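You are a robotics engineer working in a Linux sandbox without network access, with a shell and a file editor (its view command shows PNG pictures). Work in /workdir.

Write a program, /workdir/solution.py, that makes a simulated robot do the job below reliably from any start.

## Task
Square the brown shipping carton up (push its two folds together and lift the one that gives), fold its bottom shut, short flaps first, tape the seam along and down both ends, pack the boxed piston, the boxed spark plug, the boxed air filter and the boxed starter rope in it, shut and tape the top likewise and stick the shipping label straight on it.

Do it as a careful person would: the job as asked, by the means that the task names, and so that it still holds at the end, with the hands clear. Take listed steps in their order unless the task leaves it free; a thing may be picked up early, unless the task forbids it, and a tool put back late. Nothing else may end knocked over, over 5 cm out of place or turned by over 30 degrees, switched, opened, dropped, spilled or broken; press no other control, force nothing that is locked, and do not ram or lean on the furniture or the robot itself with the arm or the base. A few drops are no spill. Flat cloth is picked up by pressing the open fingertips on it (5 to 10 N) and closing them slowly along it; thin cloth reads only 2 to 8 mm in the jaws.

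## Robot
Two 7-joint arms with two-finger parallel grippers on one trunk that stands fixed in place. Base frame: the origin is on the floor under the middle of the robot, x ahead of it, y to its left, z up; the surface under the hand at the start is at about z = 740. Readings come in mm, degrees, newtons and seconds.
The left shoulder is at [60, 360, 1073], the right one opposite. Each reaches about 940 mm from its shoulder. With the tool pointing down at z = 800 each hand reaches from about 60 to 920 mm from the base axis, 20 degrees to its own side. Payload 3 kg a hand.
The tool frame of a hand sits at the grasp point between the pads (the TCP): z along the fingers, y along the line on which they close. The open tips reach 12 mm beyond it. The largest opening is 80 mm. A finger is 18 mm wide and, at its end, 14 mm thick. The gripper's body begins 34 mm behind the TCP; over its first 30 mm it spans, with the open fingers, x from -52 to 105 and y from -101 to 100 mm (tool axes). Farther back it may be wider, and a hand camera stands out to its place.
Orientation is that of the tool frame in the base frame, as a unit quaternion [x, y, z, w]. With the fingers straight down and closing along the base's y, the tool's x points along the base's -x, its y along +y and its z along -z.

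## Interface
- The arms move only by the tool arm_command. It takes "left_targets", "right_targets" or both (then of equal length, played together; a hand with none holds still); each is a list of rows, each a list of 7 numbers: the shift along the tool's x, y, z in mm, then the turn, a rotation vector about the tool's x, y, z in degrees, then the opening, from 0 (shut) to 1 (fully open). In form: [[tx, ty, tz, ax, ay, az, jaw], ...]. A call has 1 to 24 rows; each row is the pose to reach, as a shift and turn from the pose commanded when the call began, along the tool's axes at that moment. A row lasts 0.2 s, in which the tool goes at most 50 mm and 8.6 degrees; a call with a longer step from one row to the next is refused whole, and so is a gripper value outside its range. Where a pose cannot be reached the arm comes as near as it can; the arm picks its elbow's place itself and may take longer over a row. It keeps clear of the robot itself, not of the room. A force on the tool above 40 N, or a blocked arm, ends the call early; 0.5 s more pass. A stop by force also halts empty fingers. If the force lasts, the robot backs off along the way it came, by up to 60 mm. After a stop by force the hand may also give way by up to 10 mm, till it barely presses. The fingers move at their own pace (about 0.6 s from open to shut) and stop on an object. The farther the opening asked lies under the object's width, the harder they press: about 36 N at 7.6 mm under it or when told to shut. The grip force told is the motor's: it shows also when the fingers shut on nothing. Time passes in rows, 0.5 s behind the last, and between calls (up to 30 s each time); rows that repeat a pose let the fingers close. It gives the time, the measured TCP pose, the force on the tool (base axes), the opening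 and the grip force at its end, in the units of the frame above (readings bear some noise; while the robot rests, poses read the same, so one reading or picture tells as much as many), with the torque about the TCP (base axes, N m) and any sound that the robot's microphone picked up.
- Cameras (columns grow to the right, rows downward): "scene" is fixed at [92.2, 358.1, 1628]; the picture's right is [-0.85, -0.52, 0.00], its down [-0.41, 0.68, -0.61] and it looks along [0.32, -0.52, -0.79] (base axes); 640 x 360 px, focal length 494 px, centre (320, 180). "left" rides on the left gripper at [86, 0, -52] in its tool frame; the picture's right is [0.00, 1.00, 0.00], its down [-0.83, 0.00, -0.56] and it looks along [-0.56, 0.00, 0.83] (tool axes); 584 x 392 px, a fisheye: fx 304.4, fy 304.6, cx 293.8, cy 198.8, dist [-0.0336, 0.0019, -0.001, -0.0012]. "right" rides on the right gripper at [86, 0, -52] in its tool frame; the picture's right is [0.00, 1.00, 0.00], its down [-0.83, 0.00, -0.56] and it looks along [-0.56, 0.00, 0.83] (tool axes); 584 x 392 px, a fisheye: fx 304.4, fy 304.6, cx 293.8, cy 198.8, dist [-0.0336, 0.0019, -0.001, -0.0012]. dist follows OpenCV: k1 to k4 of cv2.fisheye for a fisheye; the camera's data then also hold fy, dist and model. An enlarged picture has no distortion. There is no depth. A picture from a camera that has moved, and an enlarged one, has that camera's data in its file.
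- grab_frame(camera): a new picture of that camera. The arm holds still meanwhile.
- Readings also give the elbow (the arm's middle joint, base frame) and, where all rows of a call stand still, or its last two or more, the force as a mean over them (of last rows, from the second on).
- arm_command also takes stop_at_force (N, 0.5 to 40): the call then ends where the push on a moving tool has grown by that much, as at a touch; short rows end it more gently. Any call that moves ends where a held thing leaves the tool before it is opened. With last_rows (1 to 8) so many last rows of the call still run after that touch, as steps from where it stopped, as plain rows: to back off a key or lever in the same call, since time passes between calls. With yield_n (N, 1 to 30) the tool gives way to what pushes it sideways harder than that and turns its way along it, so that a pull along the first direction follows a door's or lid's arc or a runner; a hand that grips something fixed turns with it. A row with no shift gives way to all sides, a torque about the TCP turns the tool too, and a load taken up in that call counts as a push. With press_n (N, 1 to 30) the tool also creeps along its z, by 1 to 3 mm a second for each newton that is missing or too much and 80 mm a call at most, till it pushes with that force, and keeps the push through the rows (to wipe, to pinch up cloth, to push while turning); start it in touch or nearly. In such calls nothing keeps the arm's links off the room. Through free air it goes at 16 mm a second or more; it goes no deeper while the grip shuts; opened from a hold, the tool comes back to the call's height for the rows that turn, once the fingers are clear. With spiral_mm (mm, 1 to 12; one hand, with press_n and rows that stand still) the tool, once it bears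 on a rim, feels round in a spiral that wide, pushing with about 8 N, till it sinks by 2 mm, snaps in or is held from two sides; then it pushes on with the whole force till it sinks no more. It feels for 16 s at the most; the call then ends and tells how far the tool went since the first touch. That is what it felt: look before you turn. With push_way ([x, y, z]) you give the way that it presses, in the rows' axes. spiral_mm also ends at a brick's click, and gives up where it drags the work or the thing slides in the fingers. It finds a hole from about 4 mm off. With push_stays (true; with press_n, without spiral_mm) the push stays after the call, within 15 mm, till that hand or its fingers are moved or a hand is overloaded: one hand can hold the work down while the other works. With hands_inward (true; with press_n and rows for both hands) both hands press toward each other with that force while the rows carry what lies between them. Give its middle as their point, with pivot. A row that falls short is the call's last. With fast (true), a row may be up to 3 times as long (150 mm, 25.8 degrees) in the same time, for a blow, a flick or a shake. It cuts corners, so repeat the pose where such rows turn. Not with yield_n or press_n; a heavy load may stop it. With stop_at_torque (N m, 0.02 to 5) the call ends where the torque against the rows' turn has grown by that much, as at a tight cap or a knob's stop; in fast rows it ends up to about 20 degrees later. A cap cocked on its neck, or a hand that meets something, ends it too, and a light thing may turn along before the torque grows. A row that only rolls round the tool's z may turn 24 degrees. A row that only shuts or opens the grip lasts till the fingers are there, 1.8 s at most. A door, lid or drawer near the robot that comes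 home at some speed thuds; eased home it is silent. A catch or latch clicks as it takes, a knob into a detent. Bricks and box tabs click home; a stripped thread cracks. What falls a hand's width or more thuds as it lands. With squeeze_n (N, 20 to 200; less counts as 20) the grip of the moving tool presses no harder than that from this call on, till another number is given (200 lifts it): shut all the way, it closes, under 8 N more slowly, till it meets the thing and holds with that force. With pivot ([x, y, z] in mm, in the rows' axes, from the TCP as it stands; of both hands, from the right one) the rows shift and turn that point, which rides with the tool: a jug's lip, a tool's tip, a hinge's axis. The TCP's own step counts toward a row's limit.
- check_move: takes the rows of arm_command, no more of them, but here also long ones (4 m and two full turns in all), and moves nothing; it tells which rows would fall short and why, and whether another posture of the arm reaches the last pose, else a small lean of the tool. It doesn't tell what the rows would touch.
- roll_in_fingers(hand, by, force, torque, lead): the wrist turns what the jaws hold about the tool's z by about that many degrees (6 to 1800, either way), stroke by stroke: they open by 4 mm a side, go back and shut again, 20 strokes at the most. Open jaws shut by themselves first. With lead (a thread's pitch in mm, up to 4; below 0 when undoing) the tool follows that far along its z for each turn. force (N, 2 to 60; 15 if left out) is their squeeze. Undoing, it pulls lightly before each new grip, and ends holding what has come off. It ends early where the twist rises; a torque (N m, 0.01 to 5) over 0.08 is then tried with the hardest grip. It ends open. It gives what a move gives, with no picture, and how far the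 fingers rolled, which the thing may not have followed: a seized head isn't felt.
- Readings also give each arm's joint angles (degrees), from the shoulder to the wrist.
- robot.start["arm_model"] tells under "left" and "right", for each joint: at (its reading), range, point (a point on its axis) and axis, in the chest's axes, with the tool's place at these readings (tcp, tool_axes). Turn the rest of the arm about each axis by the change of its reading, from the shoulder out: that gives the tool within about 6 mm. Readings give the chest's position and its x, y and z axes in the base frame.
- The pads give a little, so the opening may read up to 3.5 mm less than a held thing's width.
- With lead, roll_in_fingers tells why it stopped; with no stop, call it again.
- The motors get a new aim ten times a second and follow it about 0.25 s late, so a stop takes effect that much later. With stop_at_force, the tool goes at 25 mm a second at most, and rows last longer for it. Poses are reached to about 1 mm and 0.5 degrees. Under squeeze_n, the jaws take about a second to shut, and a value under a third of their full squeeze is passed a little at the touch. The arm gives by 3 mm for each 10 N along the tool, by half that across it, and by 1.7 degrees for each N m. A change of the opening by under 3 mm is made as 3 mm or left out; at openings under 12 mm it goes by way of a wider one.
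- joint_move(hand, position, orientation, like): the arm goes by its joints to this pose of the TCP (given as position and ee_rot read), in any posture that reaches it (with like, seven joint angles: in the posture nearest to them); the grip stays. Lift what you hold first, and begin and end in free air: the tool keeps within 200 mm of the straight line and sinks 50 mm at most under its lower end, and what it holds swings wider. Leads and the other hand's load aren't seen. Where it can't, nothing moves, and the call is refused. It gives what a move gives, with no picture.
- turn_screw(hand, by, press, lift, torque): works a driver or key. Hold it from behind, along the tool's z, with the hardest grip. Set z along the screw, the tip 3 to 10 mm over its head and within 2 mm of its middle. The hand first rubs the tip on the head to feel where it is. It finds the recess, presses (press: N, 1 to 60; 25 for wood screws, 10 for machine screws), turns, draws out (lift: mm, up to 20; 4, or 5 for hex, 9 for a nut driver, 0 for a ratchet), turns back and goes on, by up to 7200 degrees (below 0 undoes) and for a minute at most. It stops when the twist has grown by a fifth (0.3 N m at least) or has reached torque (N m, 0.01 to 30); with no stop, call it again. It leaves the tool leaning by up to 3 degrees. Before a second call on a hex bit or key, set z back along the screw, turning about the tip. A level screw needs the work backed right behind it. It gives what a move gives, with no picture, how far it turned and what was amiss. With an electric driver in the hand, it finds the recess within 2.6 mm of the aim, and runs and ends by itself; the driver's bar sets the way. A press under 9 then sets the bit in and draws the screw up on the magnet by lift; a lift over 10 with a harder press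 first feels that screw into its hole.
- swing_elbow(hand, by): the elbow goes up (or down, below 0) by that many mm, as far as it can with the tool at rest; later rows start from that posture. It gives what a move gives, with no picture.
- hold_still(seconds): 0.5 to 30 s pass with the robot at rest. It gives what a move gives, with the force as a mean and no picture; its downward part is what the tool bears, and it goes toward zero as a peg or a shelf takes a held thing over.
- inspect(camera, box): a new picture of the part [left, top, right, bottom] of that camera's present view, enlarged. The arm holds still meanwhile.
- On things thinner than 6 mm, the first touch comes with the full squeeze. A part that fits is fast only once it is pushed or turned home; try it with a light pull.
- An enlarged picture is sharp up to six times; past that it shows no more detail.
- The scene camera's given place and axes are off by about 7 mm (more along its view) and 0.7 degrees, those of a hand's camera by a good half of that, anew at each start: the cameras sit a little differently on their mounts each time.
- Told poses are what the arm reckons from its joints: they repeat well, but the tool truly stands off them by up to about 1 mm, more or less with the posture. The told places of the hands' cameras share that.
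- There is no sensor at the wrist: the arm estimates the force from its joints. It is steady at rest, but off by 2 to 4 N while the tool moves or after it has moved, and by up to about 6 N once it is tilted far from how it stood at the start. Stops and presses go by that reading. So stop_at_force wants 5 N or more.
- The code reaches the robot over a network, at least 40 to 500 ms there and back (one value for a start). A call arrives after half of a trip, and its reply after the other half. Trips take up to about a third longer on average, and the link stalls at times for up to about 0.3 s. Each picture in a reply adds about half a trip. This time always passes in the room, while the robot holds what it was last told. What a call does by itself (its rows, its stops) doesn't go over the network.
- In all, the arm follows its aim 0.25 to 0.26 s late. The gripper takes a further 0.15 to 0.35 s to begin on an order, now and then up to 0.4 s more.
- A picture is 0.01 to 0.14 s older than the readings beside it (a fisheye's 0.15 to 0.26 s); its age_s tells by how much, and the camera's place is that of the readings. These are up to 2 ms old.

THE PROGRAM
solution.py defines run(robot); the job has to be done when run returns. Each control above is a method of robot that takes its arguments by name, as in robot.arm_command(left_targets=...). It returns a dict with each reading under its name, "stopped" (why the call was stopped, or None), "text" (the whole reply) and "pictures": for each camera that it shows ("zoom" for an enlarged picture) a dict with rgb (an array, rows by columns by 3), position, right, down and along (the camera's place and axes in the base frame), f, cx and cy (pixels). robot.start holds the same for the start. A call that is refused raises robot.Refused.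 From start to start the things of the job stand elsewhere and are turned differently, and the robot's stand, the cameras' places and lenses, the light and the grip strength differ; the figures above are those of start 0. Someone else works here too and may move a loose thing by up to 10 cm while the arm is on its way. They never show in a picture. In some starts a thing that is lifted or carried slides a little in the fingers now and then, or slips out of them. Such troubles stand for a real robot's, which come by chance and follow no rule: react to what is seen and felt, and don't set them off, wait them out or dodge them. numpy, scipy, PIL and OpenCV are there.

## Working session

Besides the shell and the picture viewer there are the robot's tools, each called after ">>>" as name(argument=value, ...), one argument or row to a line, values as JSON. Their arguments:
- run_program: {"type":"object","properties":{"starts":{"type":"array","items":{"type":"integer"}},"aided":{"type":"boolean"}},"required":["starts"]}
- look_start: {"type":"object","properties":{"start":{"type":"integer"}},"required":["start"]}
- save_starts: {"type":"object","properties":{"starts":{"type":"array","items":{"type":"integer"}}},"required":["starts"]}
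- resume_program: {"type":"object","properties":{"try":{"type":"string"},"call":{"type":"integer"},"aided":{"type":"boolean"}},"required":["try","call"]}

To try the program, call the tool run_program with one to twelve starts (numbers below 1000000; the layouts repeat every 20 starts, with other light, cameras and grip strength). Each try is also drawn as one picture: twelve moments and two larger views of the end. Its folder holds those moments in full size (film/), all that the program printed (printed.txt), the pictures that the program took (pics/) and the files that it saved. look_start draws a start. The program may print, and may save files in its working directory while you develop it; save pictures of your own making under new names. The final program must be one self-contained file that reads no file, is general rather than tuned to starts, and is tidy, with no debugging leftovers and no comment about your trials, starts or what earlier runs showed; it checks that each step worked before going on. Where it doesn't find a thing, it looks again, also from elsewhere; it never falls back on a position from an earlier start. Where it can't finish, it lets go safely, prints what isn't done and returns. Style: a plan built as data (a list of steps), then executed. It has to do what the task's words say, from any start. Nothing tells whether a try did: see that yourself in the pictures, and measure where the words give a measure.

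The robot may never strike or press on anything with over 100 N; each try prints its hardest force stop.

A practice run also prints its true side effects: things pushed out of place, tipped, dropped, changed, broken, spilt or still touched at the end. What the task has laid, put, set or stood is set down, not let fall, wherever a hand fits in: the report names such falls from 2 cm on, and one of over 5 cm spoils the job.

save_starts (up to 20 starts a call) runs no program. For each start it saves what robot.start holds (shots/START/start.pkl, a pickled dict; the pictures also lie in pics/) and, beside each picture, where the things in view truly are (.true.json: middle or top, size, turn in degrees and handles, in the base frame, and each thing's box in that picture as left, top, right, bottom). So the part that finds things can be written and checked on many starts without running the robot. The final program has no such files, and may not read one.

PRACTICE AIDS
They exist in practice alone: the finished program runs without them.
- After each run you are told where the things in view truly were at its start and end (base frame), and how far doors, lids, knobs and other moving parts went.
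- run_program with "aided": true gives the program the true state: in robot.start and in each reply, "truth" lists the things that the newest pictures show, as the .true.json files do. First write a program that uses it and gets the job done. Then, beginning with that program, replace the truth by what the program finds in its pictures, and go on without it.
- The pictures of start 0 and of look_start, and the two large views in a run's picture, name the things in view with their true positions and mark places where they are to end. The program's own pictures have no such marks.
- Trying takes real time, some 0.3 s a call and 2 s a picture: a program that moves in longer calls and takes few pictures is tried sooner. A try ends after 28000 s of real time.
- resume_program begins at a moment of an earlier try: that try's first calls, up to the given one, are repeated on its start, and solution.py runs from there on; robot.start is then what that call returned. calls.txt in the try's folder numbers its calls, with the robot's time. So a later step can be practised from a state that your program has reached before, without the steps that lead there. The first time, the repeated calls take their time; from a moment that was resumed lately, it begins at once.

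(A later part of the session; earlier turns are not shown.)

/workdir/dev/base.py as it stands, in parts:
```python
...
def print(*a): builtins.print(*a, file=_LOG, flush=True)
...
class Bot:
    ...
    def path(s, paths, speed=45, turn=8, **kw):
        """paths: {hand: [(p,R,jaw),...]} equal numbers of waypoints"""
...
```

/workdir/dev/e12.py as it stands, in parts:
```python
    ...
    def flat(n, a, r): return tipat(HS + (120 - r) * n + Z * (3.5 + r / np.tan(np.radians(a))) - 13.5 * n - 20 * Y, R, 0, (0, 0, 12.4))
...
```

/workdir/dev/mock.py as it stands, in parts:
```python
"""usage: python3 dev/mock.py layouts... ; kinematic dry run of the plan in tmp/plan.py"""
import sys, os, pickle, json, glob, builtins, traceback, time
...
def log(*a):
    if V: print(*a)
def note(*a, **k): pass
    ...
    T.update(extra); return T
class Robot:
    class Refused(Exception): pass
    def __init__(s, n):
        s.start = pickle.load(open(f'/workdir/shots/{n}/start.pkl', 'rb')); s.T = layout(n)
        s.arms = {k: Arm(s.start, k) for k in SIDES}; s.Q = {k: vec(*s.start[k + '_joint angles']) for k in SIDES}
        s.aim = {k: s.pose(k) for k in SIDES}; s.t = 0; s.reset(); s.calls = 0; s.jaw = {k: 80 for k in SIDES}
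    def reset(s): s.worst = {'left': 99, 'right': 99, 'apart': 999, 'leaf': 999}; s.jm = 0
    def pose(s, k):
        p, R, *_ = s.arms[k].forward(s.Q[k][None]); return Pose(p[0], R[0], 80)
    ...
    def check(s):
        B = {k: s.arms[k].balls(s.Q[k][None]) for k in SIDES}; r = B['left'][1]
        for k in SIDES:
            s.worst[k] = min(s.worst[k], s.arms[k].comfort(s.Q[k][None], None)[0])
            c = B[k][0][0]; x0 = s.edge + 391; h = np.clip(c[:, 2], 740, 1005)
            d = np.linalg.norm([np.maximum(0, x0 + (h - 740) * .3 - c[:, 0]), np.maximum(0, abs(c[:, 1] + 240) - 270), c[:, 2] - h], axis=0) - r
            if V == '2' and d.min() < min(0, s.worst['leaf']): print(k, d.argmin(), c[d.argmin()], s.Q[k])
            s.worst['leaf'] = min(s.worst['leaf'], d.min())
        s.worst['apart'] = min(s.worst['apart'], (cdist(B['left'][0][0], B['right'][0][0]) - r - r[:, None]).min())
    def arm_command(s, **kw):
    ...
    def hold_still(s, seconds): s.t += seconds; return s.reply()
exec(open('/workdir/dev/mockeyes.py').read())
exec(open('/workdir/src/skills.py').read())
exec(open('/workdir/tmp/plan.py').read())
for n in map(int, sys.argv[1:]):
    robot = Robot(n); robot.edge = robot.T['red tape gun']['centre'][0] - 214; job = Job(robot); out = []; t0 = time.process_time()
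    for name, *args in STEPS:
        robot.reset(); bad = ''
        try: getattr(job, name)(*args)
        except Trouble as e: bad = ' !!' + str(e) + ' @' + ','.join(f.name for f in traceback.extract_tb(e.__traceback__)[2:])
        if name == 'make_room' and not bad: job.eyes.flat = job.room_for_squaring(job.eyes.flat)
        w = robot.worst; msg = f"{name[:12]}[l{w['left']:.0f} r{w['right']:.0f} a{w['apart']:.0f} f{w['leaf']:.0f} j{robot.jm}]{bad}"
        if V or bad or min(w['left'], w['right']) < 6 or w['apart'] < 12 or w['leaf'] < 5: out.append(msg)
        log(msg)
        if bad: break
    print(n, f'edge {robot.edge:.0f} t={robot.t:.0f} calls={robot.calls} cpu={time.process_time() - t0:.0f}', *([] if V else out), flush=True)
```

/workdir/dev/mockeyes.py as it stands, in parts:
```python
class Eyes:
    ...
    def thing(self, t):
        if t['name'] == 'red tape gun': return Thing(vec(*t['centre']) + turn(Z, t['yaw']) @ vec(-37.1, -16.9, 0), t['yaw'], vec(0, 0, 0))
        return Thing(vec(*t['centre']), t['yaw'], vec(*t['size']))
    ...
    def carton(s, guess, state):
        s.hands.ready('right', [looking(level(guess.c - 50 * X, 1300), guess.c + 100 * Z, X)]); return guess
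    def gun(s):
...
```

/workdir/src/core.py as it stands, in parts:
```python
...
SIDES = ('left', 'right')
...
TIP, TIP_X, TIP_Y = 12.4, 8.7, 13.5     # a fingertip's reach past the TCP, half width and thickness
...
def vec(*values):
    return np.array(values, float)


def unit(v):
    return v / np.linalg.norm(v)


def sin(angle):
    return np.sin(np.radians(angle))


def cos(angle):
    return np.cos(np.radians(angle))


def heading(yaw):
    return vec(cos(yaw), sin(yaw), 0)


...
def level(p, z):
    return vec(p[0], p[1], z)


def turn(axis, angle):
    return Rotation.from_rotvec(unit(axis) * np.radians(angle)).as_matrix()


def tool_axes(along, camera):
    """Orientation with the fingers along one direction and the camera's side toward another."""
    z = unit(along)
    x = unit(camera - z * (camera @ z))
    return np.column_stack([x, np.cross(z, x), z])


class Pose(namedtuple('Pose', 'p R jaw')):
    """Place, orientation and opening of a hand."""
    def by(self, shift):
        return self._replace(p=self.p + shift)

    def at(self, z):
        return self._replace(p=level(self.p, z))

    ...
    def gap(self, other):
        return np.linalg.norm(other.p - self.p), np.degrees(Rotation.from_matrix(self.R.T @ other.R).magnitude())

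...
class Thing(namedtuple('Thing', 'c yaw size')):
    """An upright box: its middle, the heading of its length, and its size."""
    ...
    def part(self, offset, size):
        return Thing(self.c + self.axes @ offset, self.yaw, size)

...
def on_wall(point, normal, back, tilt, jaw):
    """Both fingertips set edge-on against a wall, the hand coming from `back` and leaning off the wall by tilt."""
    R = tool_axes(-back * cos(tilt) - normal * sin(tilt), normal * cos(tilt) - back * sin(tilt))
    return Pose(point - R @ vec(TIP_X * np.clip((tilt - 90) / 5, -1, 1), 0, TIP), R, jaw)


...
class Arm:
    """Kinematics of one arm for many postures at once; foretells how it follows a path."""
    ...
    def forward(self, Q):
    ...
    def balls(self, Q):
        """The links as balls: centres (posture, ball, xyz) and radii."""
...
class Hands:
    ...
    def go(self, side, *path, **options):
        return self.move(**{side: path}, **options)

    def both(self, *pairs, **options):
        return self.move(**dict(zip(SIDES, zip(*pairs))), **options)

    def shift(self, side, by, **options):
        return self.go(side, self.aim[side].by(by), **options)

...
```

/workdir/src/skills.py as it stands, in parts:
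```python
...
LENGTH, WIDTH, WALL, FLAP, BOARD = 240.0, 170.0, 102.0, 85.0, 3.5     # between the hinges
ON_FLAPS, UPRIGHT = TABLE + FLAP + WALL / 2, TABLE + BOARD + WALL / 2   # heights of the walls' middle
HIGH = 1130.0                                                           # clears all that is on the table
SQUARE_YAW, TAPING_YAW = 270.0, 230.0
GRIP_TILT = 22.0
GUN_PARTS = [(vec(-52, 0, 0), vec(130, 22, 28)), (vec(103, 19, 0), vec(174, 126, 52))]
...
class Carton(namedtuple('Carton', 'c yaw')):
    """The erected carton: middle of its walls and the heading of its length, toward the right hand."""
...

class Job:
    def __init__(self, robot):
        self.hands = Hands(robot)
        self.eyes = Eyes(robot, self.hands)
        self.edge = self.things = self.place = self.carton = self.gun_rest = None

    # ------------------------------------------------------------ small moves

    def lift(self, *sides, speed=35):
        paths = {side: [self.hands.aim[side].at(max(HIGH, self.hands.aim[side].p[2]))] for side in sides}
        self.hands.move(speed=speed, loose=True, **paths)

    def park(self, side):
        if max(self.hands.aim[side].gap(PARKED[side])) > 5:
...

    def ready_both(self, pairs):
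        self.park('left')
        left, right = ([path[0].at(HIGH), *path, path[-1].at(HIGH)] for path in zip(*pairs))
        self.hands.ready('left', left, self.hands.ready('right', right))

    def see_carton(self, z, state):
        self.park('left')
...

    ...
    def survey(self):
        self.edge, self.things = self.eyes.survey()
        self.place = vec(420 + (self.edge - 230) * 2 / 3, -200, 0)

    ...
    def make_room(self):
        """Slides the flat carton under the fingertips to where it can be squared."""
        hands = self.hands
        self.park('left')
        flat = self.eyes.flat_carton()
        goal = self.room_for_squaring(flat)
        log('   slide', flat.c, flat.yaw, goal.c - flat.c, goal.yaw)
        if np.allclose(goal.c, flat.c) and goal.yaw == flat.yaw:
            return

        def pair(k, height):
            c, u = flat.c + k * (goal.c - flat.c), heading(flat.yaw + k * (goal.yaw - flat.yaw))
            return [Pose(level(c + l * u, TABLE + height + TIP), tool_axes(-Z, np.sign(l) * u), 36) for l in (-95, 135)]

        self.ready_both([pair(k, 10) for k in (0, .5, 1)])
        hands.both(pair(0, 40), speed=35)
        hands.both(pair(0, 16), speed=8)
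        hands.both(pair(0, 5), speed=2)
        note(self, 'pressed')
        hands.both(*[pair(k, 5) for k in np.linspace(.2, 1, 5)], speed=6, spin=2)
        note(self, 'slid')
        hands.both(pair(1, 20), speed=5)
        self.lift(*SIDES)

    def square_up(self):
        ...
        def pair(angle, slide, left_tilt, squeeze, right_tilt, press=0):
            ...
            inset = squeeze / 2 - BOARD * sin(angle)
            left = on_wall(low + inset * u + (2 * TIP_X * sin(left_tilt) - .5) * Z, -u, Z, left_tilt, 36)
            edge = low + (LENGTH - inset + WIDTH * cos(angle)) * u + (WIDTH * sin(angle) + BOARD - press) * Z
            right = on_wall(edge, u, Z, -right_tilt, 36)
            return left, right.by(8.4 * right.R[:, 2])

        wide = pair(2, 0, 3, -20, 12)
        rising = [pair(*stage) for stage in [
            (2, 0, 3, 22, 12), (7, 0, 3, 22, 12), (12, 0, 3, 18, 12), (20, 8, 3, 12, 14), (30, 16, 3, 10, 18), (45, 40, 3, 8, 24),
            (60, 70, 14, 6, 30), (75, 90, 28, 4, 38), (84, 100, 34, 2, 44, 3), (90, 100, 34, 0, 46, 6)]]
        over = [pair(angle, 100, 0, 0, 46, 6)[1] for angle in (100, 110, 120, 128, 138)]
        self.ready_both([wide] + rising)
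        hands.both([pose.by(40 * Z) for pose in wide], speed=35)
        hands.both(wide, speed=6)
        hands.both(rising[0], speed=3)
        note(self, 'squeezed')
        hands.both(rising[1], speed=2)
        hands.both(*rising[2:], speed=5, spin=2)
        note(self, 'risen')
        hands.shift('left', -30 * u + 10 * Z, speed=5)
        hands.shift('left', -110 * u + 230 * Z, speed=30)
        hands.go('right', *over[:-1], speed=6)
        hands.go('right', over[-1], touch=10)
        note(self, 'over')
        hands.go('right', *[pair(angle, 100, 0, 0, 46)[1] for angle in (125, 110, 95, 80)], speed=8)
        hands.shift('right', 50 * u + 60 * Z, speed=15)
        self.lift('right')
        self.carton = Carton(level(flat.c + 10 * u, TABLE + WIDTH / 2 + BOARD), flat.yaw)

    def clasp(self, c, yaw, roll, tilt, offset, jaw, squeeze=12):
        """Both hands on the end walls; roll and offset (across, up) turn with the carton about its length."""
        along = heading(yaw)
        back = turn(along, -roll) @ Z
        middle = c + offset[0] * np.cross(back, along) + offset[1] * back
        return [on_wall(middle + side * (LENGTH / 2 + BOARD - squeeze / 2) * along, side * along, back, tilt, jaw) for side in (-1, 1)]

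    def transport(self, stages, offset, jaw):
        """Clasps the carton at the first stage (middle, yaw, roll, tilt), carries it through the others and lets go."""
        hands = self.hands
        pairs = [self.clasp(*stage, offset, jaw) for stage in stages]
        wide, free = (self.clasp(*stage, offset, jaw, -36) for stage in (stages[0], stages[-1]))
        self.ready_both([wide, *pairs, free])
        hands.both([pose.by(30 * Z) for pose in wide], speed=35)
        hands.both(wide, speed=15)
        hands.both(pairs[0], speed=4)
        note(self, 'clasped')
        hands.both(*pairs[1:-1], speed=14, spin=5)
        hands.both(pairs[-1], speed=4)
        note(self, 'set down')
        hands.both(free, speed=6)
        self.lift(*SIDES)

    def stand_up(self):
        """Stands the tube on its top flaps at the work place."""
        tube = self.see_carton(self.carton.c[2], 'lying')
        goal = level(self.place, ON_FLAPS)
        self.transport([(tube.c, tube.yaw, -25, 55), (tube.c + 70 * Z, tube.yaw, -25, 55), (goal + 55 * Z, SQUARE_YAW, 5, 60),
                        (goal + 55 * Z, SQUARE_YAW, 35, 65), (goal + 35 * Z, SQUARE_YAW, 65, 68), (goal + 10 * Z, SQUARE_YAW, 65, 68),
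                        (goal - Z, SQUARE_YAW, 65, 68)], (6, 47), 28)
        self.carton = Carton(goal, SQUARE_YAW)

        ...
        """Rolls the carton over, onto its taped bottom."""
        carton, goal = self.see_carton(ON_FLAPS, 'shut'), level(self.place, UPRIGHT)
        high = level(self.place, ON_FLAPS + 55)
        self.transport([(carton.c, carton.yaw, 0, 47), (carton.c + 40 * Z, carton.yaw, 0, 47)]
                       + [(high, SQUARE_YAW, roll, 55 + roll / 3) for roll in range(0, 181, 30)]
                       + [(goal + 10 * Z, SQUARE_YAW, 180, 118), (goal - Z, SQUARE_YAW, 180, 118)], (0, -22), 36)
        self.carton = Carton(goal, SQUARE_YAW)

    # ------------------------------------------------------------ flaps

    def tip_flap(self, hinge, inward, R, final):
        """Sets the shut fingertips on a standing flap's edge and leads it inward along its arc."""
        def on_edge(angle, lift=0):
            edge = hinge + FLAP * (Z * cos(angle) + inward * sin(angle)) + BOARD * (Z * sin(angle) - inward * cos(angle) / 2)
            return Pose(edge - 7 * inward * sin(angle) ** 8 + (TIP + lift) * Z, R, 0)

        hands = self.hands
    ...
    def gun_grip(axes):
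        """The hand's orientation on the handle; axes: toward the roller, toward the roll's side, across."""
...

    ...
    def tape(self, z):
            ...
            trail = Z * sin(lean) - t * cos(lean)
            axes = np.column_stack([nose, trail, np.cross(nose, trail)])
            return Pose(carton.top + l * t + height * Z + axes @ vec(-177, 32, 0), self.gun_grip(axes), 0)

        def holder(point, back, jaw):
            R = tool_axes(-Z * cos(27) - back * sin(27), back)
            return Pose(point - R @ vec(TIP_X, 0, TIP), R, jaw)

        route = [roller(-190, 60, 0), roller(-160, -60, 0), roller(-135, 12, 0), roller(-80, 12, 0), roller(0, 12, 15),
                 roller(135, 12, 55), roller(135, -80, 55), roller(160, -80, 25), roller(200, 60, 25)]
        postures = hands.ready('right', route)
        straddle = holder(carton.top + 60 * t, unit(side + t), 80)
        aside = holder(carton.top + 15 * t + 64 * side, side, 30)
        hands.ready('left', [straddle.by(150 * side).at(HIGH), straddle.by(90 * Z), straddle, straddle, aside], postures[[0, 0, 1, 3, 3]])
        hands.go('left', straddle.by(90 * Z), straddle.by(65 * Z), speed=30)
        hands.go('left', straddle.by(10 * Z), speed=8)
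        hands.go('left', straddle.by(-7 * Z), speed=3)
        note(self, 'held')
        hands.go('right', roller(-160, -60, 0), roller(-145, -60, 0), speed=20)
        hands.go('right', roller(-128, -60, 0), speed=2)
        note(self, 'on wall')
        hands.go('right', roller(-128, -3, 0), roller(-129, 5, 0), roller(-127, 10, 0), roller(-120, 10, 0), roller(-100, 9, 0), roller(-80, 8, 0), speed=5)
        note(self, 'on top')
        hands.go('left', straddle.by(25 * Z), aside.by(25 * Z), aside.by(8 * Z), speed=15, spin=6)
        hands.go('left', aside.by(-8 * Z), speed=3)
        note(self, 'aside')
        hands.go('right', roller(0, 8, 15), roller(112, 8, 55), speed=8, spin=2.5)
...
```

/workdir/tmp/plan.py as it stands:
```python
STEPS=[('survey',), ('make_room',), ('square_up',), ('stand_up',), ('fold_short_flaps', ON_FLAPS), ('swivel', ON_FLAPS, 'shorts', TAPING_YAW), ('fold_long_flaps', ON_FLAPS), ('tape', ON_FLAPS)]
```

```bash
cd /workdir; python3 - <<'E'
s=open('dev/mock.py').read()
s=s.replace("exec(open('/workdir/dev/mockeyes.py').read())",'''NAMES = ['q1','q2','q3','q4','q5','q6','q7','sing','elbz','wall','wristz','mast','other']
def parts(arm, q, other=None):
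    Q = q[None]; centres, radii = arm.balls(Q); elbow, wrist = centres[:, 5:7].mean(1), centres[:, 14:16]
    m = [*np.minimum(Q - arm.low, arm.high - Q)[0], q[5] - 3, (elbow[0, 2] - 1020) / 4, (480 - elbow[0, 1]) / 3, (wrist[..., 2].min() - 820) / 2, (np.hypot(centres[..., 0], centres[..., 1]) - radii - 60).min() / 3,
         99 if other is None else (cdist(centres[0], other) - radii[:, None] - radii).min() / 2]
    return f'{NAMES[int(np.argmin(m))]}={min(m):.0f}'
_bp = Arm.best_posture
def best_posture(self, path, now, others):
    tr, m = _bp(self, path, now, others)
    self.why = 'first pose unreachable' if tr is None else f'{m:.0f}: ' + ' '.join(parts(self, q, o) + ('' if max(Pose(*[a[0] for a in self.forward(q[None])[:2]], 0).gap(p)) < 2 else '(FAR)') for q, o, p in zip(tr, others, path)) + f' q0={tr[0]}'
    if V and m < 8: print('      ', self.why)
    return tr, m
Arm.best_posture = best_posture
exec(open('/workdir/dev/mockeyes.py').read())''')
s=s.replace("""traceback.extract_tb(e.__traceback__)[2:])""","""traceback.extract_tb(e.__traceback__)[2:]) + ('\\n      ' + job.hands.arms[str(e).split()[1]].why if 'posture' in str(e) else '')""")
# obstacles
s=s.replace("'leaf': 999}","'leaf': 999, 'obj': (999, '')}")
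s=s.replace("        s.worst['apart'] =","""            q = s.pose(k); P = q.p + hand_points(s.jaw[k]) @ q.R.T
            for name, box in s.boxes.items():
                if (name.startswith('gun') or name == s.skip) and s.step in s.allowed: continue
                d = abs((P - box.c) @ box.axes) - box.size / 2; d = np.linalg.norm(np.maximum(d, 0), axis=1) + np.minimum(d.max(1), 0)
                e = abs((c[14:19] - box.c) @ box.axes) - box.size / 2; e = np.linalg.norm(np.maximum(e, 0), axis=1) - r[14:19]
                s.worst['obj'] = min(s.worst['obj'], (min(d.min(), e.min()), k[0] + ':' + name))
        s.worst['apart'] =""")
s=s.replace("class Robot:","""def boxpts(x0, x1, y0, y1, z0, z1, n=(3, 3, 3)): return [(x, y, z) for x in np.linspace(x0, x1, n[0]) for y in np.linspace(y0, y1, n[1]) for z in np.linspace(z0, z1, n[2])]
BODY = np.array(boxpts(-20, 20, -100, 100, -36, -100, (2, 11, 3)) + boxpts(-52, -28, -16, 16, -46, -82, (2, 2, 2)) + [(x, y, z) for y in (-13, 13) for x, z in ((78, -48), (95, -59), (115, -72), (105, -90))])
def hand_points(jaw): return np.vstack([BODY] + [boxpts(-8.7, 8.7, s * jaw / 2, s * (jaw / 2 + 13.5), 12.4, -20, (2, 2, 2)) for s in (-1, 1)])
class Robot:""")
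s=s.replace("job = Job(robot);","job = Job(robot); robot.boxes = job.eyes.boxes(); robot.skip = None; robot.allowed = ('tape', 'pack', 'label');")
s=s.replace("robot.reset(); bad = ''","robot.reset(); bad = ''; robot.step = name")
s=s.replace(" j{robot.jm}]"," {w['obj'][1]}{w['obj'][0]:.0f} j{robot.jm}]").replace("or w['leaf'] < 5","or w['leaf'] < 5 or w['obj'][0] < 6")
open('dev/mock.py','w').write(s)
s=open('dev/mockeyes.py').read()
s+='''    def boxes(s):
        B = {k.split()[-1]: s.thing(t) for k, t in s.T.items() if 'carton' not in k and 'leaflet' not in k}
        g = B.pop('gun'); B['gunA'] = g.part(vec(-52, 0, 0), vec(130, 22, 28)); B['gunB'] = g.part(vec(71, 28, 0), vec(100, 100, 52)); B['gunC'] = g.part(vec(177, -32, 0), vec(24, 24, 52))
        return B
'''
open('dev/mockeyes.py','w').write(s)
s=open('src/skills.py').read()
s=s.replace('''    def ready_both(self, pairs):
        self.park('left')
        left, right = ([path[0].at(HIGH), *path, path[-1].at(HIGH)] for path in zip(*pairs))
''','''    def ready_both(self, pairs):
        self.park('left')
        left, right = ([*way_up(path[0])[::-1], *path, *way_up(path[-1])] for path in zip(*pairs))
''')
s=s.replace('''class Job:''','''def way_up(pose):
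    """Out of a wall's way: up, then on up while the hand rights itself."""
    lean = level(-pose.R[:, 2], 0)
    righted = Rotation.align_vectors([-Z], [pose.R[:, 2]])[0].as_matrix() @ pose.R
    return [pose.by(60 * Z + 25 * lean), Pose(level(pose.p + 90 * lean, HIGH), righted, pose.jaw)]


class Job:''')
s=s.replace('''        hands.both([pose.by(30 * Z) for pose in wide], speed=35)
''','''        hands.both([way_up(pose)[0] for pose in wide], speed=35)
''').replace('''        hands.both(free, speed=6)
        self.lift(*SIDES)''','''        hands.both(free, speed=6)
        hands.both(*zip(*map(way_up, free)), speed=30)''')
open('src/skills.py','w').write(s)
E
cat > dev/mall <<'E'
#!/bin/bash
cd /workdir; export OMP_NUM_THREADS=1 OPENBLAS_NUM_THREADS=1
(python3 dev/mock.py 0 1 2 3 4 5 6 7 8 9 > tmp/m1 2>&1 &  python3 dev/mock.py 10 11 12 13 14 15 16 17 18 19 > tmp/m2 2>&1; wait); cat tmp/m1 tmp/m2 | cut -c1-${1:-260}
E
chmod +x dev/mall; dev/mall
```

```text
0 edge 230 t=188 calls=74 cpu=8 square_up[l16 r8 a37 f100 r:gunB3 j1] stand_up[l22 r0 a239 f91 r:gunB10 j1] swivel[l19 r35 a215 f271 l:piston322 j0] !!the right arm has no posture for this @transport,ready_both,ready
      -10: mast=-5 mast=18 q4=18 q4=17 q4=17 mast=3 q4=-7 q4=-6 q4=-10 q4=-9 mast=-2 q0=[ -68.  -57.   46.  141.   37.   87. -130.]
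1 edge 280 t=40 calls=16 cpu=3 square_up[l32 r35 a143 f246 l:piston322 j0] !!the left arm has no posture for this @ready_both,ready
      -9: wall=-8 q4=27 sing=29 sing=31 sing=31 sing=31 sing=31 sing=32 sing=33 sing=23 sing=17 sing=19 sing=19 sing=14 wall=13 q0=[-61.  48. 127. 133. -37.  83.  13.]
2 edge 230 t=189 calls=75 cpu=8 square_up[l16 r27 a37 f64 l:rope-8 j1] swivel[l32 r50 a215 f271 l:label314 j0] !!the right arm has no posture for this @transport,ready_both,ready
      -10: mast=-5 mast=18 q4=18 q4=17 q4=17 mast=3 q4=-6 q4=-6 q4=-10 q4=-9 mast=-2 q0=[ -67.  -57.   46.  141.   37.   87. -130.]
3 edge 330 t=279 calls=113 cpu=11 square_up[l18 r21 a37 f161 r:gunB3 j2] stand_up[l19 r20 a276 f122 r:gunB0 j1] swivel[l21 r2 a191 f94 r:gunB109 j1] fold_long_fl[l30 r4 a208 f183 r:gunB226 j1] tape[l30 r25 a212 f114 l:piston326 j2] !!the left arm has no postur
      -11: other=19 other=-11 other=21 mast=21 sing=12 q0=[ 68.  -1.   1. 114. -30.  62.  87.]
4 edge 330 t=246 calls=99 cpu=9 square_up[l15 r15 a37 f34 r:gunB1 j0] swivel[l20 r1 a191 f94 l:feeder115 j0] tape[l32 r28 a233 f114 r:feeder301 j2] !!the left arm has no posture for this @ready
      -11: other=19 other=-11 other=21 mast=21 sing=12 q0=[ 68.  -1.   1. 114. -30.  62.  87.]
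5 edge 230 t=40 calls=16 cpu=3 square_up[l32 r26 a134 f244 l:piston322 j0] !!the left arm has no posture for this @ready_both,ready
      -10: wall=-3 sing=10 sing=4 sing=6 sing=6 sing=6 sing=6 sing=6 sing=8 sing=-1 sing=9 sing=16 sing=16 sing=12 wall=33 q0=[ 80. -36. -26. 141. -15.  73. -17.]
6 edge 330 t=69 calls=25 cpu=4 square_up[l0 r26 a37 f-41 l:piston61 j2] stand_up[l32 r31 a166 f146 l:piston225 j1] !!the right arm has no posture for this @transport,ready_both,ready
      -566: q4=40 elbz=20(FAR) elbz=11(FAR) elbz=10(FAR) elbz=16(FAR) q4=-95 q4=-81 q4=-71 q4=-70 q4=-69 q4=-67 q4=-65 q4=-72 q0=[ -18.   58.   73.   46.  -56.  101. -157.]
7 edge 380 t=60 calls=21 cpu=3 stand_up[l32 r68 a293 f193 l:label183 j0] !!the right arm has no posture for this @see_carton,carton,ready
      first pose unreachable
8 edge 280 t=189 calls=74 cpu=8 square_up[l17 r10 a37 f140 l:rope-6 j1] stand_up[l22 r2 a247 f106 r:gunB10 j1] swivel[l15 r43 a219 f284 l:piston340 j0] !!the right arm has no posture for this @transport,ready_both,ready
      -4: mast=9 q4=25 q4=22 q4=21 q4=22 q4=10 q4=-0 q4=0 q4=-3 q4=-3 mast=2 q0=[ -62.  -45.   46.  137.   31.   79. -122.]
9 edge 380 t=274 calls=110 cpu=9 square_up[l29 r31 a37 f55 r:gunB4 j0] swivel[l24 r5 a191 f111 l:label120 j0] tape[l23 r26 a317 f162 l:plug358 j1] !!the right arm has no posture for this @ready
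      first pose unreachable
10 edge 280 t=161 calls=64 cpu=7 square_up[l22 r14 a37 f69 l:filter-10 j2] swivel[l23 r46 a219 f284 l:piston322 j0] !!the right arm has no posture for this @transport,ready_both,ready
      -4: mast=9 q4=25 q4=22 q4=21 q4=22 q4=10 q4=-0 q4=0 q4=-3 q4=-3 mast=2 q0=[ -62.  -45.   46.  137.   31.   79. -122.]
11 edge 380 t=274 calls=110 cpu=10 stand_up[l8 r34 a244 f125 r:gunB0 j1] tape[l32 r33 a317 f162 l:label344 j1] !!the right arm has no posture for this @ready
      first pose unreachable
12 edge 330 t=71 calls=24 cpu=4 square_up[l-6 r17 a37 f-10 l:plug-1 j1] stand_up[l33 r54 a295 f162 l:rope104 j1] !!the left arm has no posture for this @transport,ready_both,ready
      -37: mast=-17 mast=-36 mast=-31 mast=-28 mast=-32 mast=-3 mast=10 mast=21 mast=22 mast=23 mast=24 mast=24 mast=-10 q0=[-51. -51.  71. 114.  48.  88. -67.]
13 edge 330 t=250 calls=101 cpu=9 square_up[l24 r16 a37 f57 l:plug2 j1] swivel[l22 r2 a191 f94 r:gunB130 j1] fold_long_fl[l24 r4 a206 f183 r:gunB254 j1] tape[l24 r27 a233 f114 r:feeder321 j2] !!the left arm has no posture for this @ready
      -11: other=19 other=-11 other=21 mast=21 sing=12 q0=[ 68.  -1.   1. 114. -30.  62.  87.]
14 edge 380 t=11 calls=5 cpu=1 make_room[l32 r63 a301 f196 l:piston326 j0] !!the left arm has no posture for this @ready_both,ready
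      first pose unreachable
15 edge 380 t=273 calls=111 cpu=10 tape[l20 r26 a317 f162 l:piston332 j1] !!the right arm has no posture for this @ready
      first pose unreachable
16 edge 280 t=188 calls=74 cpu=7 square_up[l19 r15 a37 f110 l:rope2 j1] swivel[l21 r53 a219 f284 l:filter349 j0] !!the right arm has no posture for this @transport,ready_both,ready
      -4: mast=9 q4=25 q4=22 q4=21 q4=22 q4=10 q4=-0 q4=0 q4=-3 q4=-3 mast=2 q0=[ -62.  -45.   46.  137.   31.   79. -122.]
17 edge 330 t=206 calls=83 cpu=8 square_up[l22 r24 a37 f108 l:rope5 j1] swivel[l22 r1 a191 f94 l:feeder116 j0] !!out of reach @transport,both,move
18 edge 380 t=99 calls=36 cpu=5 square_up[l-20 r10 a37 f151 l:piston-1 j1] stand_up[l32 r31 a292 f265 l:plug59 j2] !!the left arm has no posture for this @transport,ready_both,ready
      -20: mast=-6 mast=-9 mast=-18 mast=-20 mast=-14 mast=17 mast=25 q3=29 q3=27 q3=27 q3=28 q3=32 mast=4 q0=[-47. -42.  74. 113.  40.  83. -77.]
19 edge 380 t=275 calls=110 cpu=10 square_up[l22 r28 a37 f131 l:rope-0 j1] swivel[l24 r6 a191 f111 l:feeder124 j0] tape[l25 r26 a317 f162 l:piston336 j1] !!the right arm has no posture for this @ready
      first pose unreachable
```

```bash
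cd /workdir; cat > tmp/s1.py <<'E'
import sys; sys.argv=sys.argv[:1]+[a for a in sys.argv[1:]]; ARGS=sys.argv[1:]; sys.argv=sys.argv[:1]
exec(open('/workdir/dev/mock.py').read())
rb=Robot(3); L,Rr=rb.arms['left'],rb.arms['right']
def taping(x,y,th,z,hv,lean_h=27,lh=60):
    carton=Carton(vec(x,y,z),th); t,side=carton.along,-carton.across
    def roller(l, height, lean):
        nose = -(Z * cos(lean) + t * sin(lean)); trail = Z * sin(lean) - t * cos(lean)
        axes = np.column_stack([nose, trail, np.cross(nose, trail)])
        return Pose(carton.top + l * t + height * Z + axes @ vec(-177, 32, 0), Job.gun_grip(axes), 0)
    def holder(point, back, jaw, lean, flip=1):
        R = tool_axes(-Z * cos(lean) - back * sin(lean), flip*back)
        return Pose(point - R @ vec(flip*TIP_X, 0, TIP), R, jaw)
    back=unit(side*cos(hv)+t*sin(hv))
    st=holder(carton.top+lh*t,back,80,lean_h); aside=holder(carton.top+15*t+64*side,side,30,27)
    P=[(st.by(150*side+100*Z),roller(-165,-20,0)),(st.by(75*Z),roller(-165,-60,0)),(st,roller(-160,-60,0)),(st,roller(-135,12,0)),(st,roller(-90,12,0)),(st.by(25*Z),roller(-90,12,0)),(aside,roller(-90,12,0)),(aside,roller(0,12,15)),(aside,roller(135,12,55)),(aside,roller(135,-80,55)),(aside,roller(160,-80,20))]
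    lp,rp=map(list,zip(*P)); N=[None]*len(P)
    tl,ml=L.best_posture(lp,rb.Q['left'],N)
    tr,mr=Rr.best_posture(rp,rb.Q['right'],N)
    if tr is None or tl is None: return 'x'
    tr2,mr2=Rr.best_posture(rp,rb.Q['right'],list(L.balls(tl)[0]))
    tl2,ml2=L.best_posture(lp,rb.Q['left'],list(Rr.balls(tr2)[0]))
    return f'{mr:.0f}/{ml:.0f}/{min(ml2,mr):.0f}'
if __name__=='__main__':
  for x,y in eval(ARGS[0]):
    for th in (205,215,225,235):
        print(x,y,th,*[f'| hv{hv} '+' '.join(taping(x,y,th,z,hv) for z in (ON_FLAPS,UPRIGHT)) for hv in (45,-45)],flush=True)
E
export OMP_NUM_THREADS=1 OPENBLAS_NUM_THREADS=1; (python3 tmp/s1.py "[(450,-200),(490,-200),(520,-200)]" > tmp/m1 & python3 tmp/s1.py "[(450,-150),(490,-150),(520,-240)]" > tmp/m2; wait); cat tmp/m1 tmp/m2
```

```text
450 -200 205 | hv45 -3/27/-3 -5/23/-5 | hv-45 -3/14/-3 -5/9/-5
450 -200 215 | hv45 8/23/8 8/17/8 | hv-45 8/15/8 8/16/8
450 -200 225 | hv45 20/19/19 19/14/14 | hv-45 20/21/20 19/27/19
450 -200 235 | hv45 31/17/17 28/10/10 | hv-45 31/31/21 28/30/18
490 -200 205 | hv45 2/21/1 0/27/0 | hv-45 2/16/2 0/11/0
490 -200 215 | hv45 13/23/13 12/21/12 | hv-45 13/17/13 12/15/12
490 -200 225 | hv45 25/22/22 23/17/17 | hv-45 25/20/20 23/25/23
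490 -200 235 | hv45 31/20/13 29/12/12 | hv-45 31/31/24 29/27/21
520 -200 205 | hv45 5/22/5 3/30/3 | hv-45 5/18/5 3/14/3
520 -200 215 | hv45 16/23/16 16/23/16 | hv-45 16/18/16 16/15/15
520 -200 225 | hv45 27/25/18 26/18/18 | hv-45 27/21/21 26/24/24
520 -200 235 | hv45 29/21/-1 27/14/1 | hv-45 29/30/22 27/25/24
450 -150 205 | hv45 -7/16/-7 -11/20/-11 | hv-45 -7/14/-7 -11/10/-11
450 -150 215 | hv45 2/15/2 2/15/2 | hv-45 2/10/2 2/5/2
450 -150 225 | hv45 14/14/14 13/11/11 | hv-45 14/12/12 13/11/11
450 -150 235 | hv45 26/15/15 23/9/9 | hv-45 26/15/15 23/23/15
490 -150 205 | hv45 -2/19/-2 -6/23/-6 | hv-45 -2/16/-2 -6/13/-6
490 -150 215 | hv45 8/25/8 7/18/7 | hv-45 8/14/8 7/8/7
490 -150 225 | hv45 19/19/19 19/14/14 | hv-45 19/12/12 19/10/10
490 -150 235 | hv45 29/17/12 27/11/11 | hv-45 29/17/17 27/20/20
520 -240 205 | hv45 9/22/9 8/22/8 | hv-45 9/23/9 8/19/8
520 -240 215 | hv45 21/22/21 21/23/21 | hv-45 21/23/21 21/20/20
520 -240 225 | hv45 31/23/18 28/19/15 | hv-45 31/25/24 28/21/21
520 -240 235 | hv45 31/22/-4 28/16/-5 | hv-45 31/29/22 28/26/24
```

```bash
cd /workdir; sed -i 's/for th in (205,215,225,235)/for th in eval(ARGS[1])/' tmp/s1.py; export OMP_NUM_THREADS=1 OPENBLAS_NUM_THREADS=1; (python3 tmp/s1.py "[(420,-200),(450,-200),(490,-200)]" 243,250,260,270 > tmp/m1 & python3 tmp/s1.py "[(520,-200),(490,-230),(490,-160)]" 243,250,260,270 > tmp/m2; wait); cat tmp/m1 tmp/m2
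```

```text
420 -200 243 | hv45 32/8/8 28/5/5 | hv-45 32/31/18 28/23/11
420 -200 250 | hv45 24/4/4 28/1/1 | hv-45 24/24/17 28/19/10
420 -200 260 | hv45 26/-1/-7 23/-10/-10 | hv-45 26/22/15 23/16/7
420 -200 270 | hv45 26/-19/-21 21/-26/-26 | hv-45 26/21/10 21/15/2
450 -200 243 | hv45 26/12/10 29/8/8 | hv-45 26/34/21 29/26/13
450 -200 250 | hv45 27/8/0 26/5/2 | hv-45 27/28/19 26/22/12
450 -200 260 | hv45 29/3/-16 24/0/-15 | hv-45 29/23/16 24/19/9
450 -200 270 | hv45 22/-6/-25 17/-23/-26 | hv-45 22/23/9 17/16/4
490 -200 243 | hv45 31/16/-1 28/11/-2 | hv-45 31/35/23 28/22/17
490 -200 250 | hv45 31/12/-15 24/9/-14 | hv-45 31/23/19 24/22/15
490 -200 260 | hv45 26/7/-27 23/4/-29 | hv-45 26/22/8 23/22/13
490 -200 270 | hv45 23/2/-33 17/-3/-29 | hv-45 23/23/-4 17/19/5
520 -200 243 | hv45 31/19/-18 26/12/-18 | hv-45 31/35/14 26/24/21
520 -200 250 | hv45 30/15/-28 23/11/-30 | hv-45 30/22/3 23/24/14
520 -200 260 | hv45 22/9/-37 19/6/-39 | hv-45 22/22/-13 19/22/3
520 -200 270 | hv45 22/-2/-44 17/0/-41 | hv-45 22/24/-23 17/22/-9
490 -230 243 | hv45 28/16/-5 27/12/-6 | hv-45 28/22/22 27/26/19
490 -230 250 | hv45 30/11/-18 25/8/-18 | hv-45 30/22/18 25/23/16
490 -230 260 | hv45 27/6/-29 22/3/-26 | hv-45 27/24/8 22/22/15
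490 -230 270 | hv45 22/-155/-155 14/-32/-32 | hv-45 22/27/-2 14/22/5
490 -160 243 | hv45 30/15/2 28/9/1 | hv-45 30/27/21 28/30/16
490 -160 250 | hv45 32/12/-12 26/7/-12 | hv-45 32/31/19 26/23/12
490 -160 260 | hv45 26/7/-28 21/3/-30 | hv-45 26/22/5 21/19/10
490 -160 270 | hv45 24/2/-34 19/-2/-40 | hv-45 24/23/-7 19/17/2
```

```bash
cd /workdir; python3 - <<'E'
s=open('src/skills.py').read()
s=s.replace("SQUARE_YAW, TAPING_YAW = 270.0, 230.0","SQUARE_YAW, WORK_YAW = 265.0, 250.0")
a=s.index("def way_up"); b=s.index("class Job:")
s=s[:a]+'''def way_up(pose):
    """Out of a wall's way: up, then on up to where the arm is at ease while the hand rights itself."""
    lean = level(-pose.R[:, 2], 0)
    righted = Rotation.align_vectors([-Z], [pose.R[:, 2]])[0].as_matrix() @ pose.R
    x, y, _ = pose.p + 90 * lean
    return [pose.by(60 * Z + 25 * lean), Pose(vec(np.clip(x, 430, 560), y, HIGH), righted, pose.jaw)]


'''+s[b:]
s=s.replace("vec(420 + (self.edge - 230) * 2 / 3, -200, 0)","vec(460 + (self.edge - 230) * .4, -200, 0)")
s=s.replace('''        hands.both(pair(1, 20), speed=5)
        self.lift(*SIDES)''','''        hands.both(pair(1, 20), speed=5)
        hands.both(*zip(*map(way_up, pair(1, 20))), speed=35)''')
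s=s.replace('''        hands.both(pair(0, 40), speed=35)
        hands.both(pair(0, 16), speed=8)''','''        hands.both(pair(0, 70), pair(0, 40), speed=35)
        hands.both(pair(0, 16), speed=8)''')
s=s.replace('''(20, 8, 3, 12, 14), (30, 16, 3, 10, 18), (45, 40, 3, 8, 24),
            (60, 70, 14, 6, 30), (75, 90, 28, 4, 38), (84, 100, 34, 2, 44, 3), (90, 100, 34, 0, 46, 6)]]
        over = [pair(angle, 100, 0, 0, 46, 6)[1]''','''(20, 8, 3, 12, 14), (30, 20, 3, 10, 18), (45, 48, 3, 8, 24),
            (60, 85, 14, 6, 30), (75, 120, 28, 4, 38), (84, 135, 34, 2, 44, 3), (90, 135, 34, 0, 46, 6)]]
        over = [pair(angle, 135, 0, 0, 46, 6)[1]''').replace("pair(angle, 100, 0, 0, 46)[1]","pair(angle, 135, 0, 0, 46)[1]")
s=s.replace("hands.both([pose.by(40 * Z) for pose in wide], speed=35)","hands.both([way_up(pose)[0] for pose in wide], [pose.by(35 * Z) for pose in wide], speed=35)")
s=s.replace('''        hands.shift('left', -30 * u + 10 * Z, speed=5)
        hands.shift('left', -110 * u + 230 * Z, speed=30)''','''        hands.shift('left', -20 * u + 20 * Z, speed=5)
        hands.go('left', hands.aim['left'].by(-50 * u + 80 * Z), way_up(hands.aim['left'].by(-150 * u))[1], speed=30)''')
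s=s.replace('''        hands.shift('right', 50 * u + 60 * Z, speed=15)
        self.lift('right')
        self.carton = Carton(level(flat.c + 10 * u,''','''        hands.shift('right', 50 * u + 60 * Z, speed=15)
        hands.go('right', way_up(hands.aim['right'])[1])
        self.carton = Carton(level(flat.c + 45 * u,''')
a=s.index("    def stand_up"); b=s.index("    # ------------------------------------------------------------ flaps")
s=s[:a]+s[a:b].replace("SQUARE_YAW","WORK_YAW")+s[b:]
s=s.replace('''        route = [roller(-190, 60, 0), roller(-160, -60, 0),''','''        route = [roller(-175, 20, 0), roller(-160, -60, 0),''').replace("unit(side + t), 80)","unit(side - t), 80)")
s=s.replace("[straddle.by(150 * side).at(HIGH), straddle.by(90 * Z), straddle, straddle, aside], postures[[0, 0, 1, 3, 3]]","[straddle.by(200 * side + 140 * Z), straddle.by(80 * Z), straddle, straddle, aside, aside], postures[[1, 1, 1, 3, 3, 4]]")
s=s.replace("        straddle = holder(carton.top + 60","        hands.go('right', route[1], speed=20)\n        straddle = holder(carton.top + 60").replace("hands.go('right', roller(-160, -60, 0), roller(-145, -60, 0), speed=20)","hands.go('right', roller(-145, -60, 0), speed=10)")
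s=s.replace("hands.go('left', straddle.by(90 * Z), straddle.by(65 * Z), speed=30)","hands.go('left', straddle.by(80 * Z), straddle.by(65 * Z), speed=30)")
open('src/skills.py','w').write(s)
for f in ('dev/mockeyes.py','src/eyes_truth.py'):
    s=open(f).read(); s=s.replace("level(guess.c - 50 * X, 1300)","vec(min(guess.c[0] - 50, 480), guess.c[1], 1300)"); open(f,'w').write(s)
s=open('dev/mock.py').read()
s=s.replace("for n in map(int, sys.argv[1:]):\n    robot = Robot(n);","def dry(n, flat=None, steps=None):\n    robot = Robot(n);")
s=s.replace("    for name, *args in STEPS:","    if flat: job.eyes.flat = Thing(vec(*flat[:2], 745), flat[2], vec(410, 272, 10)); robot.boxes = {}; robot.edge = 500\n    res = []\n    for name, *args in steps or STEPS:")
s=s.replace("        log(msg)\n","        log(msg); res.append('X' if bad else f\"{min(w['left'], w['right']):.0f}\" + 'lr'[int(w['left'] > w['right'])])\n")
s=s.replace("    print(n, f'edge","    if flat: return res\n    print(n, f'edge")
s+="for n in map(int, sys.argv[1:]): dry(n)\n"
open('dev/mock.py','w').write(s)
E
cat > tmp/plan.py <<'E'
STEPS=[('survey',), ('make_room',), ('square_up',), ('stand_up',), ('fold_short_flaps', ON_FLAPS), ('fold_long_flaps', ON_FLAPS), ('tape', ON_FLAPS)]
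E
cat > tmp/s2.py <<'E'
import sys; ARGS=sys.argv[1:]; sys.argv=sys.argv[:1]
exec(open('/workdir/dev/mock.py').read())
y=int(ARGS[0])
for x in (380,420,460,520,580,640,680):
    print(y,x,*[f'{yaw}:'+','.join(dry(8,(x,y,yaw),[('survey',),('square_up',),('stand_up',)])[1:]).ljust(8) for yaw in (243,253,263,273,283,293)],flush=True)
E
export OMP_NUM_THREADS=1 OPENBLAS_NUM_THREADS=1; (python3 tmp/s2.py -200 > tmp/m1 2>&1 & python3 tmp/s2.py -110 > tmp/m2 2>&1; wait); cat tmp/m1 tmp/m2
```

```text
-200 380 243:X        253:3r,X     263:8r,3r    273:6l,X     283:X        293:-8l,X   
-200 420 243:4r,X     253:9r,X     263:14r,8r   273:10l,X    283:-11l,X   293:-5l,X   
-200 460 243:10r,X    253:15r,4r   263:15r,14r  273:13l,X    283:-12l,X   293:-5l,X   
-200 520 243:21r,3r   253:18l,13r  263:22l,17r  273:19l,12l  283:-10l,X   293:-5l,X   
-200 580 243:15r,12r  253:15r,17r  263:15l,17r  273:16r,16r  283:15l,11l  293:-3l,X   
-200 640 243:17l,17r  253:21r,17r  263:22r,16r  273:22l,16r  283:22l,16r  293:5l,9l   
-200 680 243:X        253:15l,16r  263:25l,16r  273:19l,16r  283:23l,16r  293:9l,14l  
-110 380 243:1r,X     253:X        263:9r,X     273:7l,6r    283:X        293:X       
-110 420 243:8r,X     253:11r,X    263:15l,2r   273:10l,12r  283:5l,X     293:X       
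-110 460 243:14r,X    253:17r,X    263:15r,9r   273:13l,16l  283:8l,X     293:0l,X    
-110 520 243:22r,1r   253:14r,8r   263:14r,17r  273:15r,15l  283:15r,X    293:6l,X    
-110 580 243:19r,10r  253:19r,17r  263:15l,14l  273:20r,16r  283:20l,10l  293:10l,X   
-110 640 243:24r,17r  253:24r,17r  263:23l,16r  273:22l,16r  283:24l,16r  293:14l,8l  
-110 680 243:20l,17r  253:28r,16r  263:29r,16r  273:18l,16r  283:24l,14l  293:18l,16r 
```

```bash
cd /workdir; python3 - <<'E'
s=open('src/skills.py').read()
s=s.replace('''[(tube.c, tube.yaw, -25, 55), (tube.c + 70 * Z, tube.yaw, -25, 55), (goal + 55 * Z, WORK_YAW, 5, 60),''','''[(tube.c, tube.yaw, -20, T0), (tube.c + 70 * Z, tube.yaw, -20, T0), (goal + 55 * Z, WORK_YAW, 10, T1),''').replace("WORK_YAW, 65, 68)","WORK_YAW, 70, 68)").replace("WORK_YAW, 35, 65)","WORK_YAW, 40, 60)")
s=s.replace("GRIP_TILT = 22.0","T0, T1 = 25, 45\nGRIP_TILT = 22.0")
open('src/skills.py','w').write(s)
E
cat > tmp/s2.py <<'E'
import sys; ARGS=sys.argv[1:]; sys.argv=sys.argv[:1]
exec(open('/workdir/dev/mock.py').read())
T0=int(ARGS[1]); y=int(ARGS[0])
def set_tube(self): f=self.eyes.flat; self.carton=Carton(level(f.c+45*heading(f.yaw),828.5),f.yaw)
Job.set_tube=set_tube
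for x in (380,420,460,520,640):
    print(y,T0,x,*[f'{yaw}:'+','.join(dry(8,(x,y,yaw),[('survey',),('set_tube',),('stand_up',)])[2:]).ljust(4) for yaw in (243,253,263,273,283,293)],flush=True)
E
export OMP_NUM_THREADS=1 OPENBLAS_NUM_THREADS=1; (python3 tmp/s2.py -180 22 > tmp/m1 2>&1 & python3 tmp/s2.py -180 35 > tmp/m2 2>&1; wait); cat tmp/m1 tmp/m2
```

```text
-180 22 380 243:X    253:X    263:X    273:X    283:X    293:5l  
-180 22 420 243:X    253:X    263:X    273:X    283:X    293:7l  
-180 22 460 243:X    253:X    263:5l   273:5l   283:X    293:6l  
-180 22 520 243:2r   253:9r   263:11l  273:6l   283:8l   293:10l 
-180 22 640 243:5r   253:13r  263:19r  273:15l  283:11l  293:12l 
-180 35 380 243:X    253:X    263:X    273:X    283:X    293:X   
-180 35 420 243:X    253:X    263:X    273:X    283:X    293:X   
-180 35 460 243:X    253:X    263:5l   273:X    283:X    293:X   
-180 35 520 243:2r   253:10r  263:19r  273:10l  283:X    293:X   
-180 35 640 243:17r  253:18l  263:19r  273:19r  283:15l  293:7l  
```

```bash
cd /workdir; python3 - <<'E'
s=open('src/skills.py').read()
a=s.index("    def clasp("); b=s.index("    # ------------------------------------------------------------ flaps")
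s=s[:a]+'''    def transport(self, stages, spot, lead=0, jaw=20):
        """Clasps the carton by its end walls, carries it through the stages (middle, yaw, roll, hands' tilt) and lets go.

        The fingers lie at `spot` (away from the robot, up) from the walls' middle, and the hands are rolled by `lead`.
        """
        def clasp(c, yaw, roll, tilt, squeeze=12):
            along = heading(yaw)
            middle = c + turn(along, -roll) @ (spot[0] * heading(yaw + 90) + spot[1] * Z)
            return [on_wall(middle + side * (LENGTH / 2 + BOARD - squeeze / 2) * along, side * along,
                            turn(along, -roll - lead) @ Z, tilt, jaw) for side in (-1, 1)]

        hands = self.hands
        pairs = [clasp(*stage) for stage in stages]
        wide, free = clasp(*stages[0], -36), clasp(*stages[-1], -36)
        self.ready_both([wide, *pairs, free])
        hands.both([way_up(pose)[0] for pose in wide], speed=35)
        hands.both(wide, speed=15)
        hands.both(pairs[0], speed=4)
        note(self, 'clasped')
        hands.both(*pairs[1:-1], speed=14, spin=5)
        hands.both(pairs[-1], speed=4)
        note(self, 'set down')
        hands.both(free, speed=6)
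        hands.both(*zip(*map(way_up, free)), speed=30)

    def stand_up(self):
        """Stands the tube on its top flaps at the work place."""
        tube = self.see_carton(self.carton.c[2], 'lying')
        goal = level(self.place, ON_FLAPS)
        self.transport([(tube.c, tube.yaw, 0, T0), (tube.c + 70 * Z, tube.yaw, 0, T0), (goal + 55 * Z, WORK_YAW, 25, T1),
                        (goal + 55 * Z, WORK_YAW, 60, T2), (goal + 35 * Z, WORK_YAW, 90, T3), (goal + 10 * Z, WORK_YAW, 90, T3),
                        (goal - Z, WORK_YAW, 90, T3)], (-22, 35), LEAD)
        self.carton = Carton(goal, WORK_YAW)

    def turn_upright(self):
        """Rolls the carton over, onto its taped bottom."""
        carton, goal = self.see_carton(ON_FLAPS, 'shut'), level(self.place, UPRIGHT)
        high = level(self.place, ON_FLAPS + 55)
        self.transport([(carton.c, carton.yaw, 0, 47), (carton.c + 40 * Z, carton.yaw, 0, 47)]
                       + [(high, WORK_YAW, roll, 55 + roll / 3) for roll in range(0, 181, 30)]
                       + [(goal + 10 * Z, WORK_YAW, 180, 118), (goal - Z, WORK_YAW, 180, 118)], (0, -22), jaw=36)
        self.carton = Carton(goal, WORK_YAW)

'''+s[b:]
s=s.replace("T0, T1 = 25, 45","T0, T1, T2, T3, LEAD = 45, 55, 62, 68, 0")
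open('src/skills.py','w').write(s)
E
cat > tmp/s2.py <<'E'
import sys; ARGS=sys.argv[1:]; sys.argv=sys.argv[:1]
exec(open('/workdir/dev/mock.py').read())
y=-180
def set_tube(self): f=self.eyes.flat; self.carton=Carton(level(f.c+45*heading(f.yaw),828.5),f.yaw)
Job.set_tube=set_tube
for a in ARGS:
  exec(a); print(a)
  for x in (380,420,460,520,640):
    print(x,*[f'{yaw}:'+','.join(dry(8,(x,y,yaw),[('survey',),('set_tube',),('stand_up',)])[2:]).ljust(4) for yaw in (243,253,263,273,283)],flush=True)
E
export OMP_NUM_THREADS=1 OPENBLAS_NUM_THREADS=1; (python3 tmp/s2.py "LEAD=0" "LEAD=15" > tmp/m1 2>&1 & python3 tmp/s2.py "LEAD=0;T0=60;T1=65;T2=75;T3=80" "LEAD=15;T0=60;T1=65;T2=75;T3=80" > tmp/m2 2>&1; wait); cat tmp/m1 tmp/m2
```

```text
LEAD=0
380 243:X    253:X    263:5r   273:13r  283:2l  
420 243:X    253:1r   263:11r  273:18l  283:X   
460 243:X    253:8r   263:17r  273:19l  283:10l 
520 243:8r   253:18r  263:20r  273:17l  283:16l 
640 243:20r  253:21r  263:21r  273:18l  283:21r 
LEAD=15
380 243:X    253:2r   263:11r  273:19r  283:20l 
420 243:X    253:8r   263:16r  273:25r  283:22l 
460 243:5r   253:14r  263:22r  273:26r  283:22l 
520 243:14r  253:22r  263:26r  273:26r  283:21l 
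640 243:26r  253:26r  263:26r  273:26r  283:22l 
LEAD=0;T0=60;T1=65;T2=75;T3=80
380 243:X    253:X    263:8r   273:17r  283:10l 
420 243:X    253:4r   263:13r  273:19r  283:16l 
460 243:X    253:9r   263:19r  273:19r  283:15l 
520 243:9r   253:19r  263:19r  273:19r  283:18l 
640 243:19r  253:19r  263:19r  273:19r  283:16l 
LEAD=15;T0=60;T1=65;T2=75;T3=80
380 243:X    253:3r   263:12r  273:22r  283:19l 
420 243:X    253:8r   263:18r  273:23r  283:21l 
460 243:4r   253:14r  263:23r  273:23r  283:23l 
520 243:13r  253:22r  263:23r  273:23r  283:23r 
640 243:23r  253:23r  263:23r  273:23r  283:23r 
```

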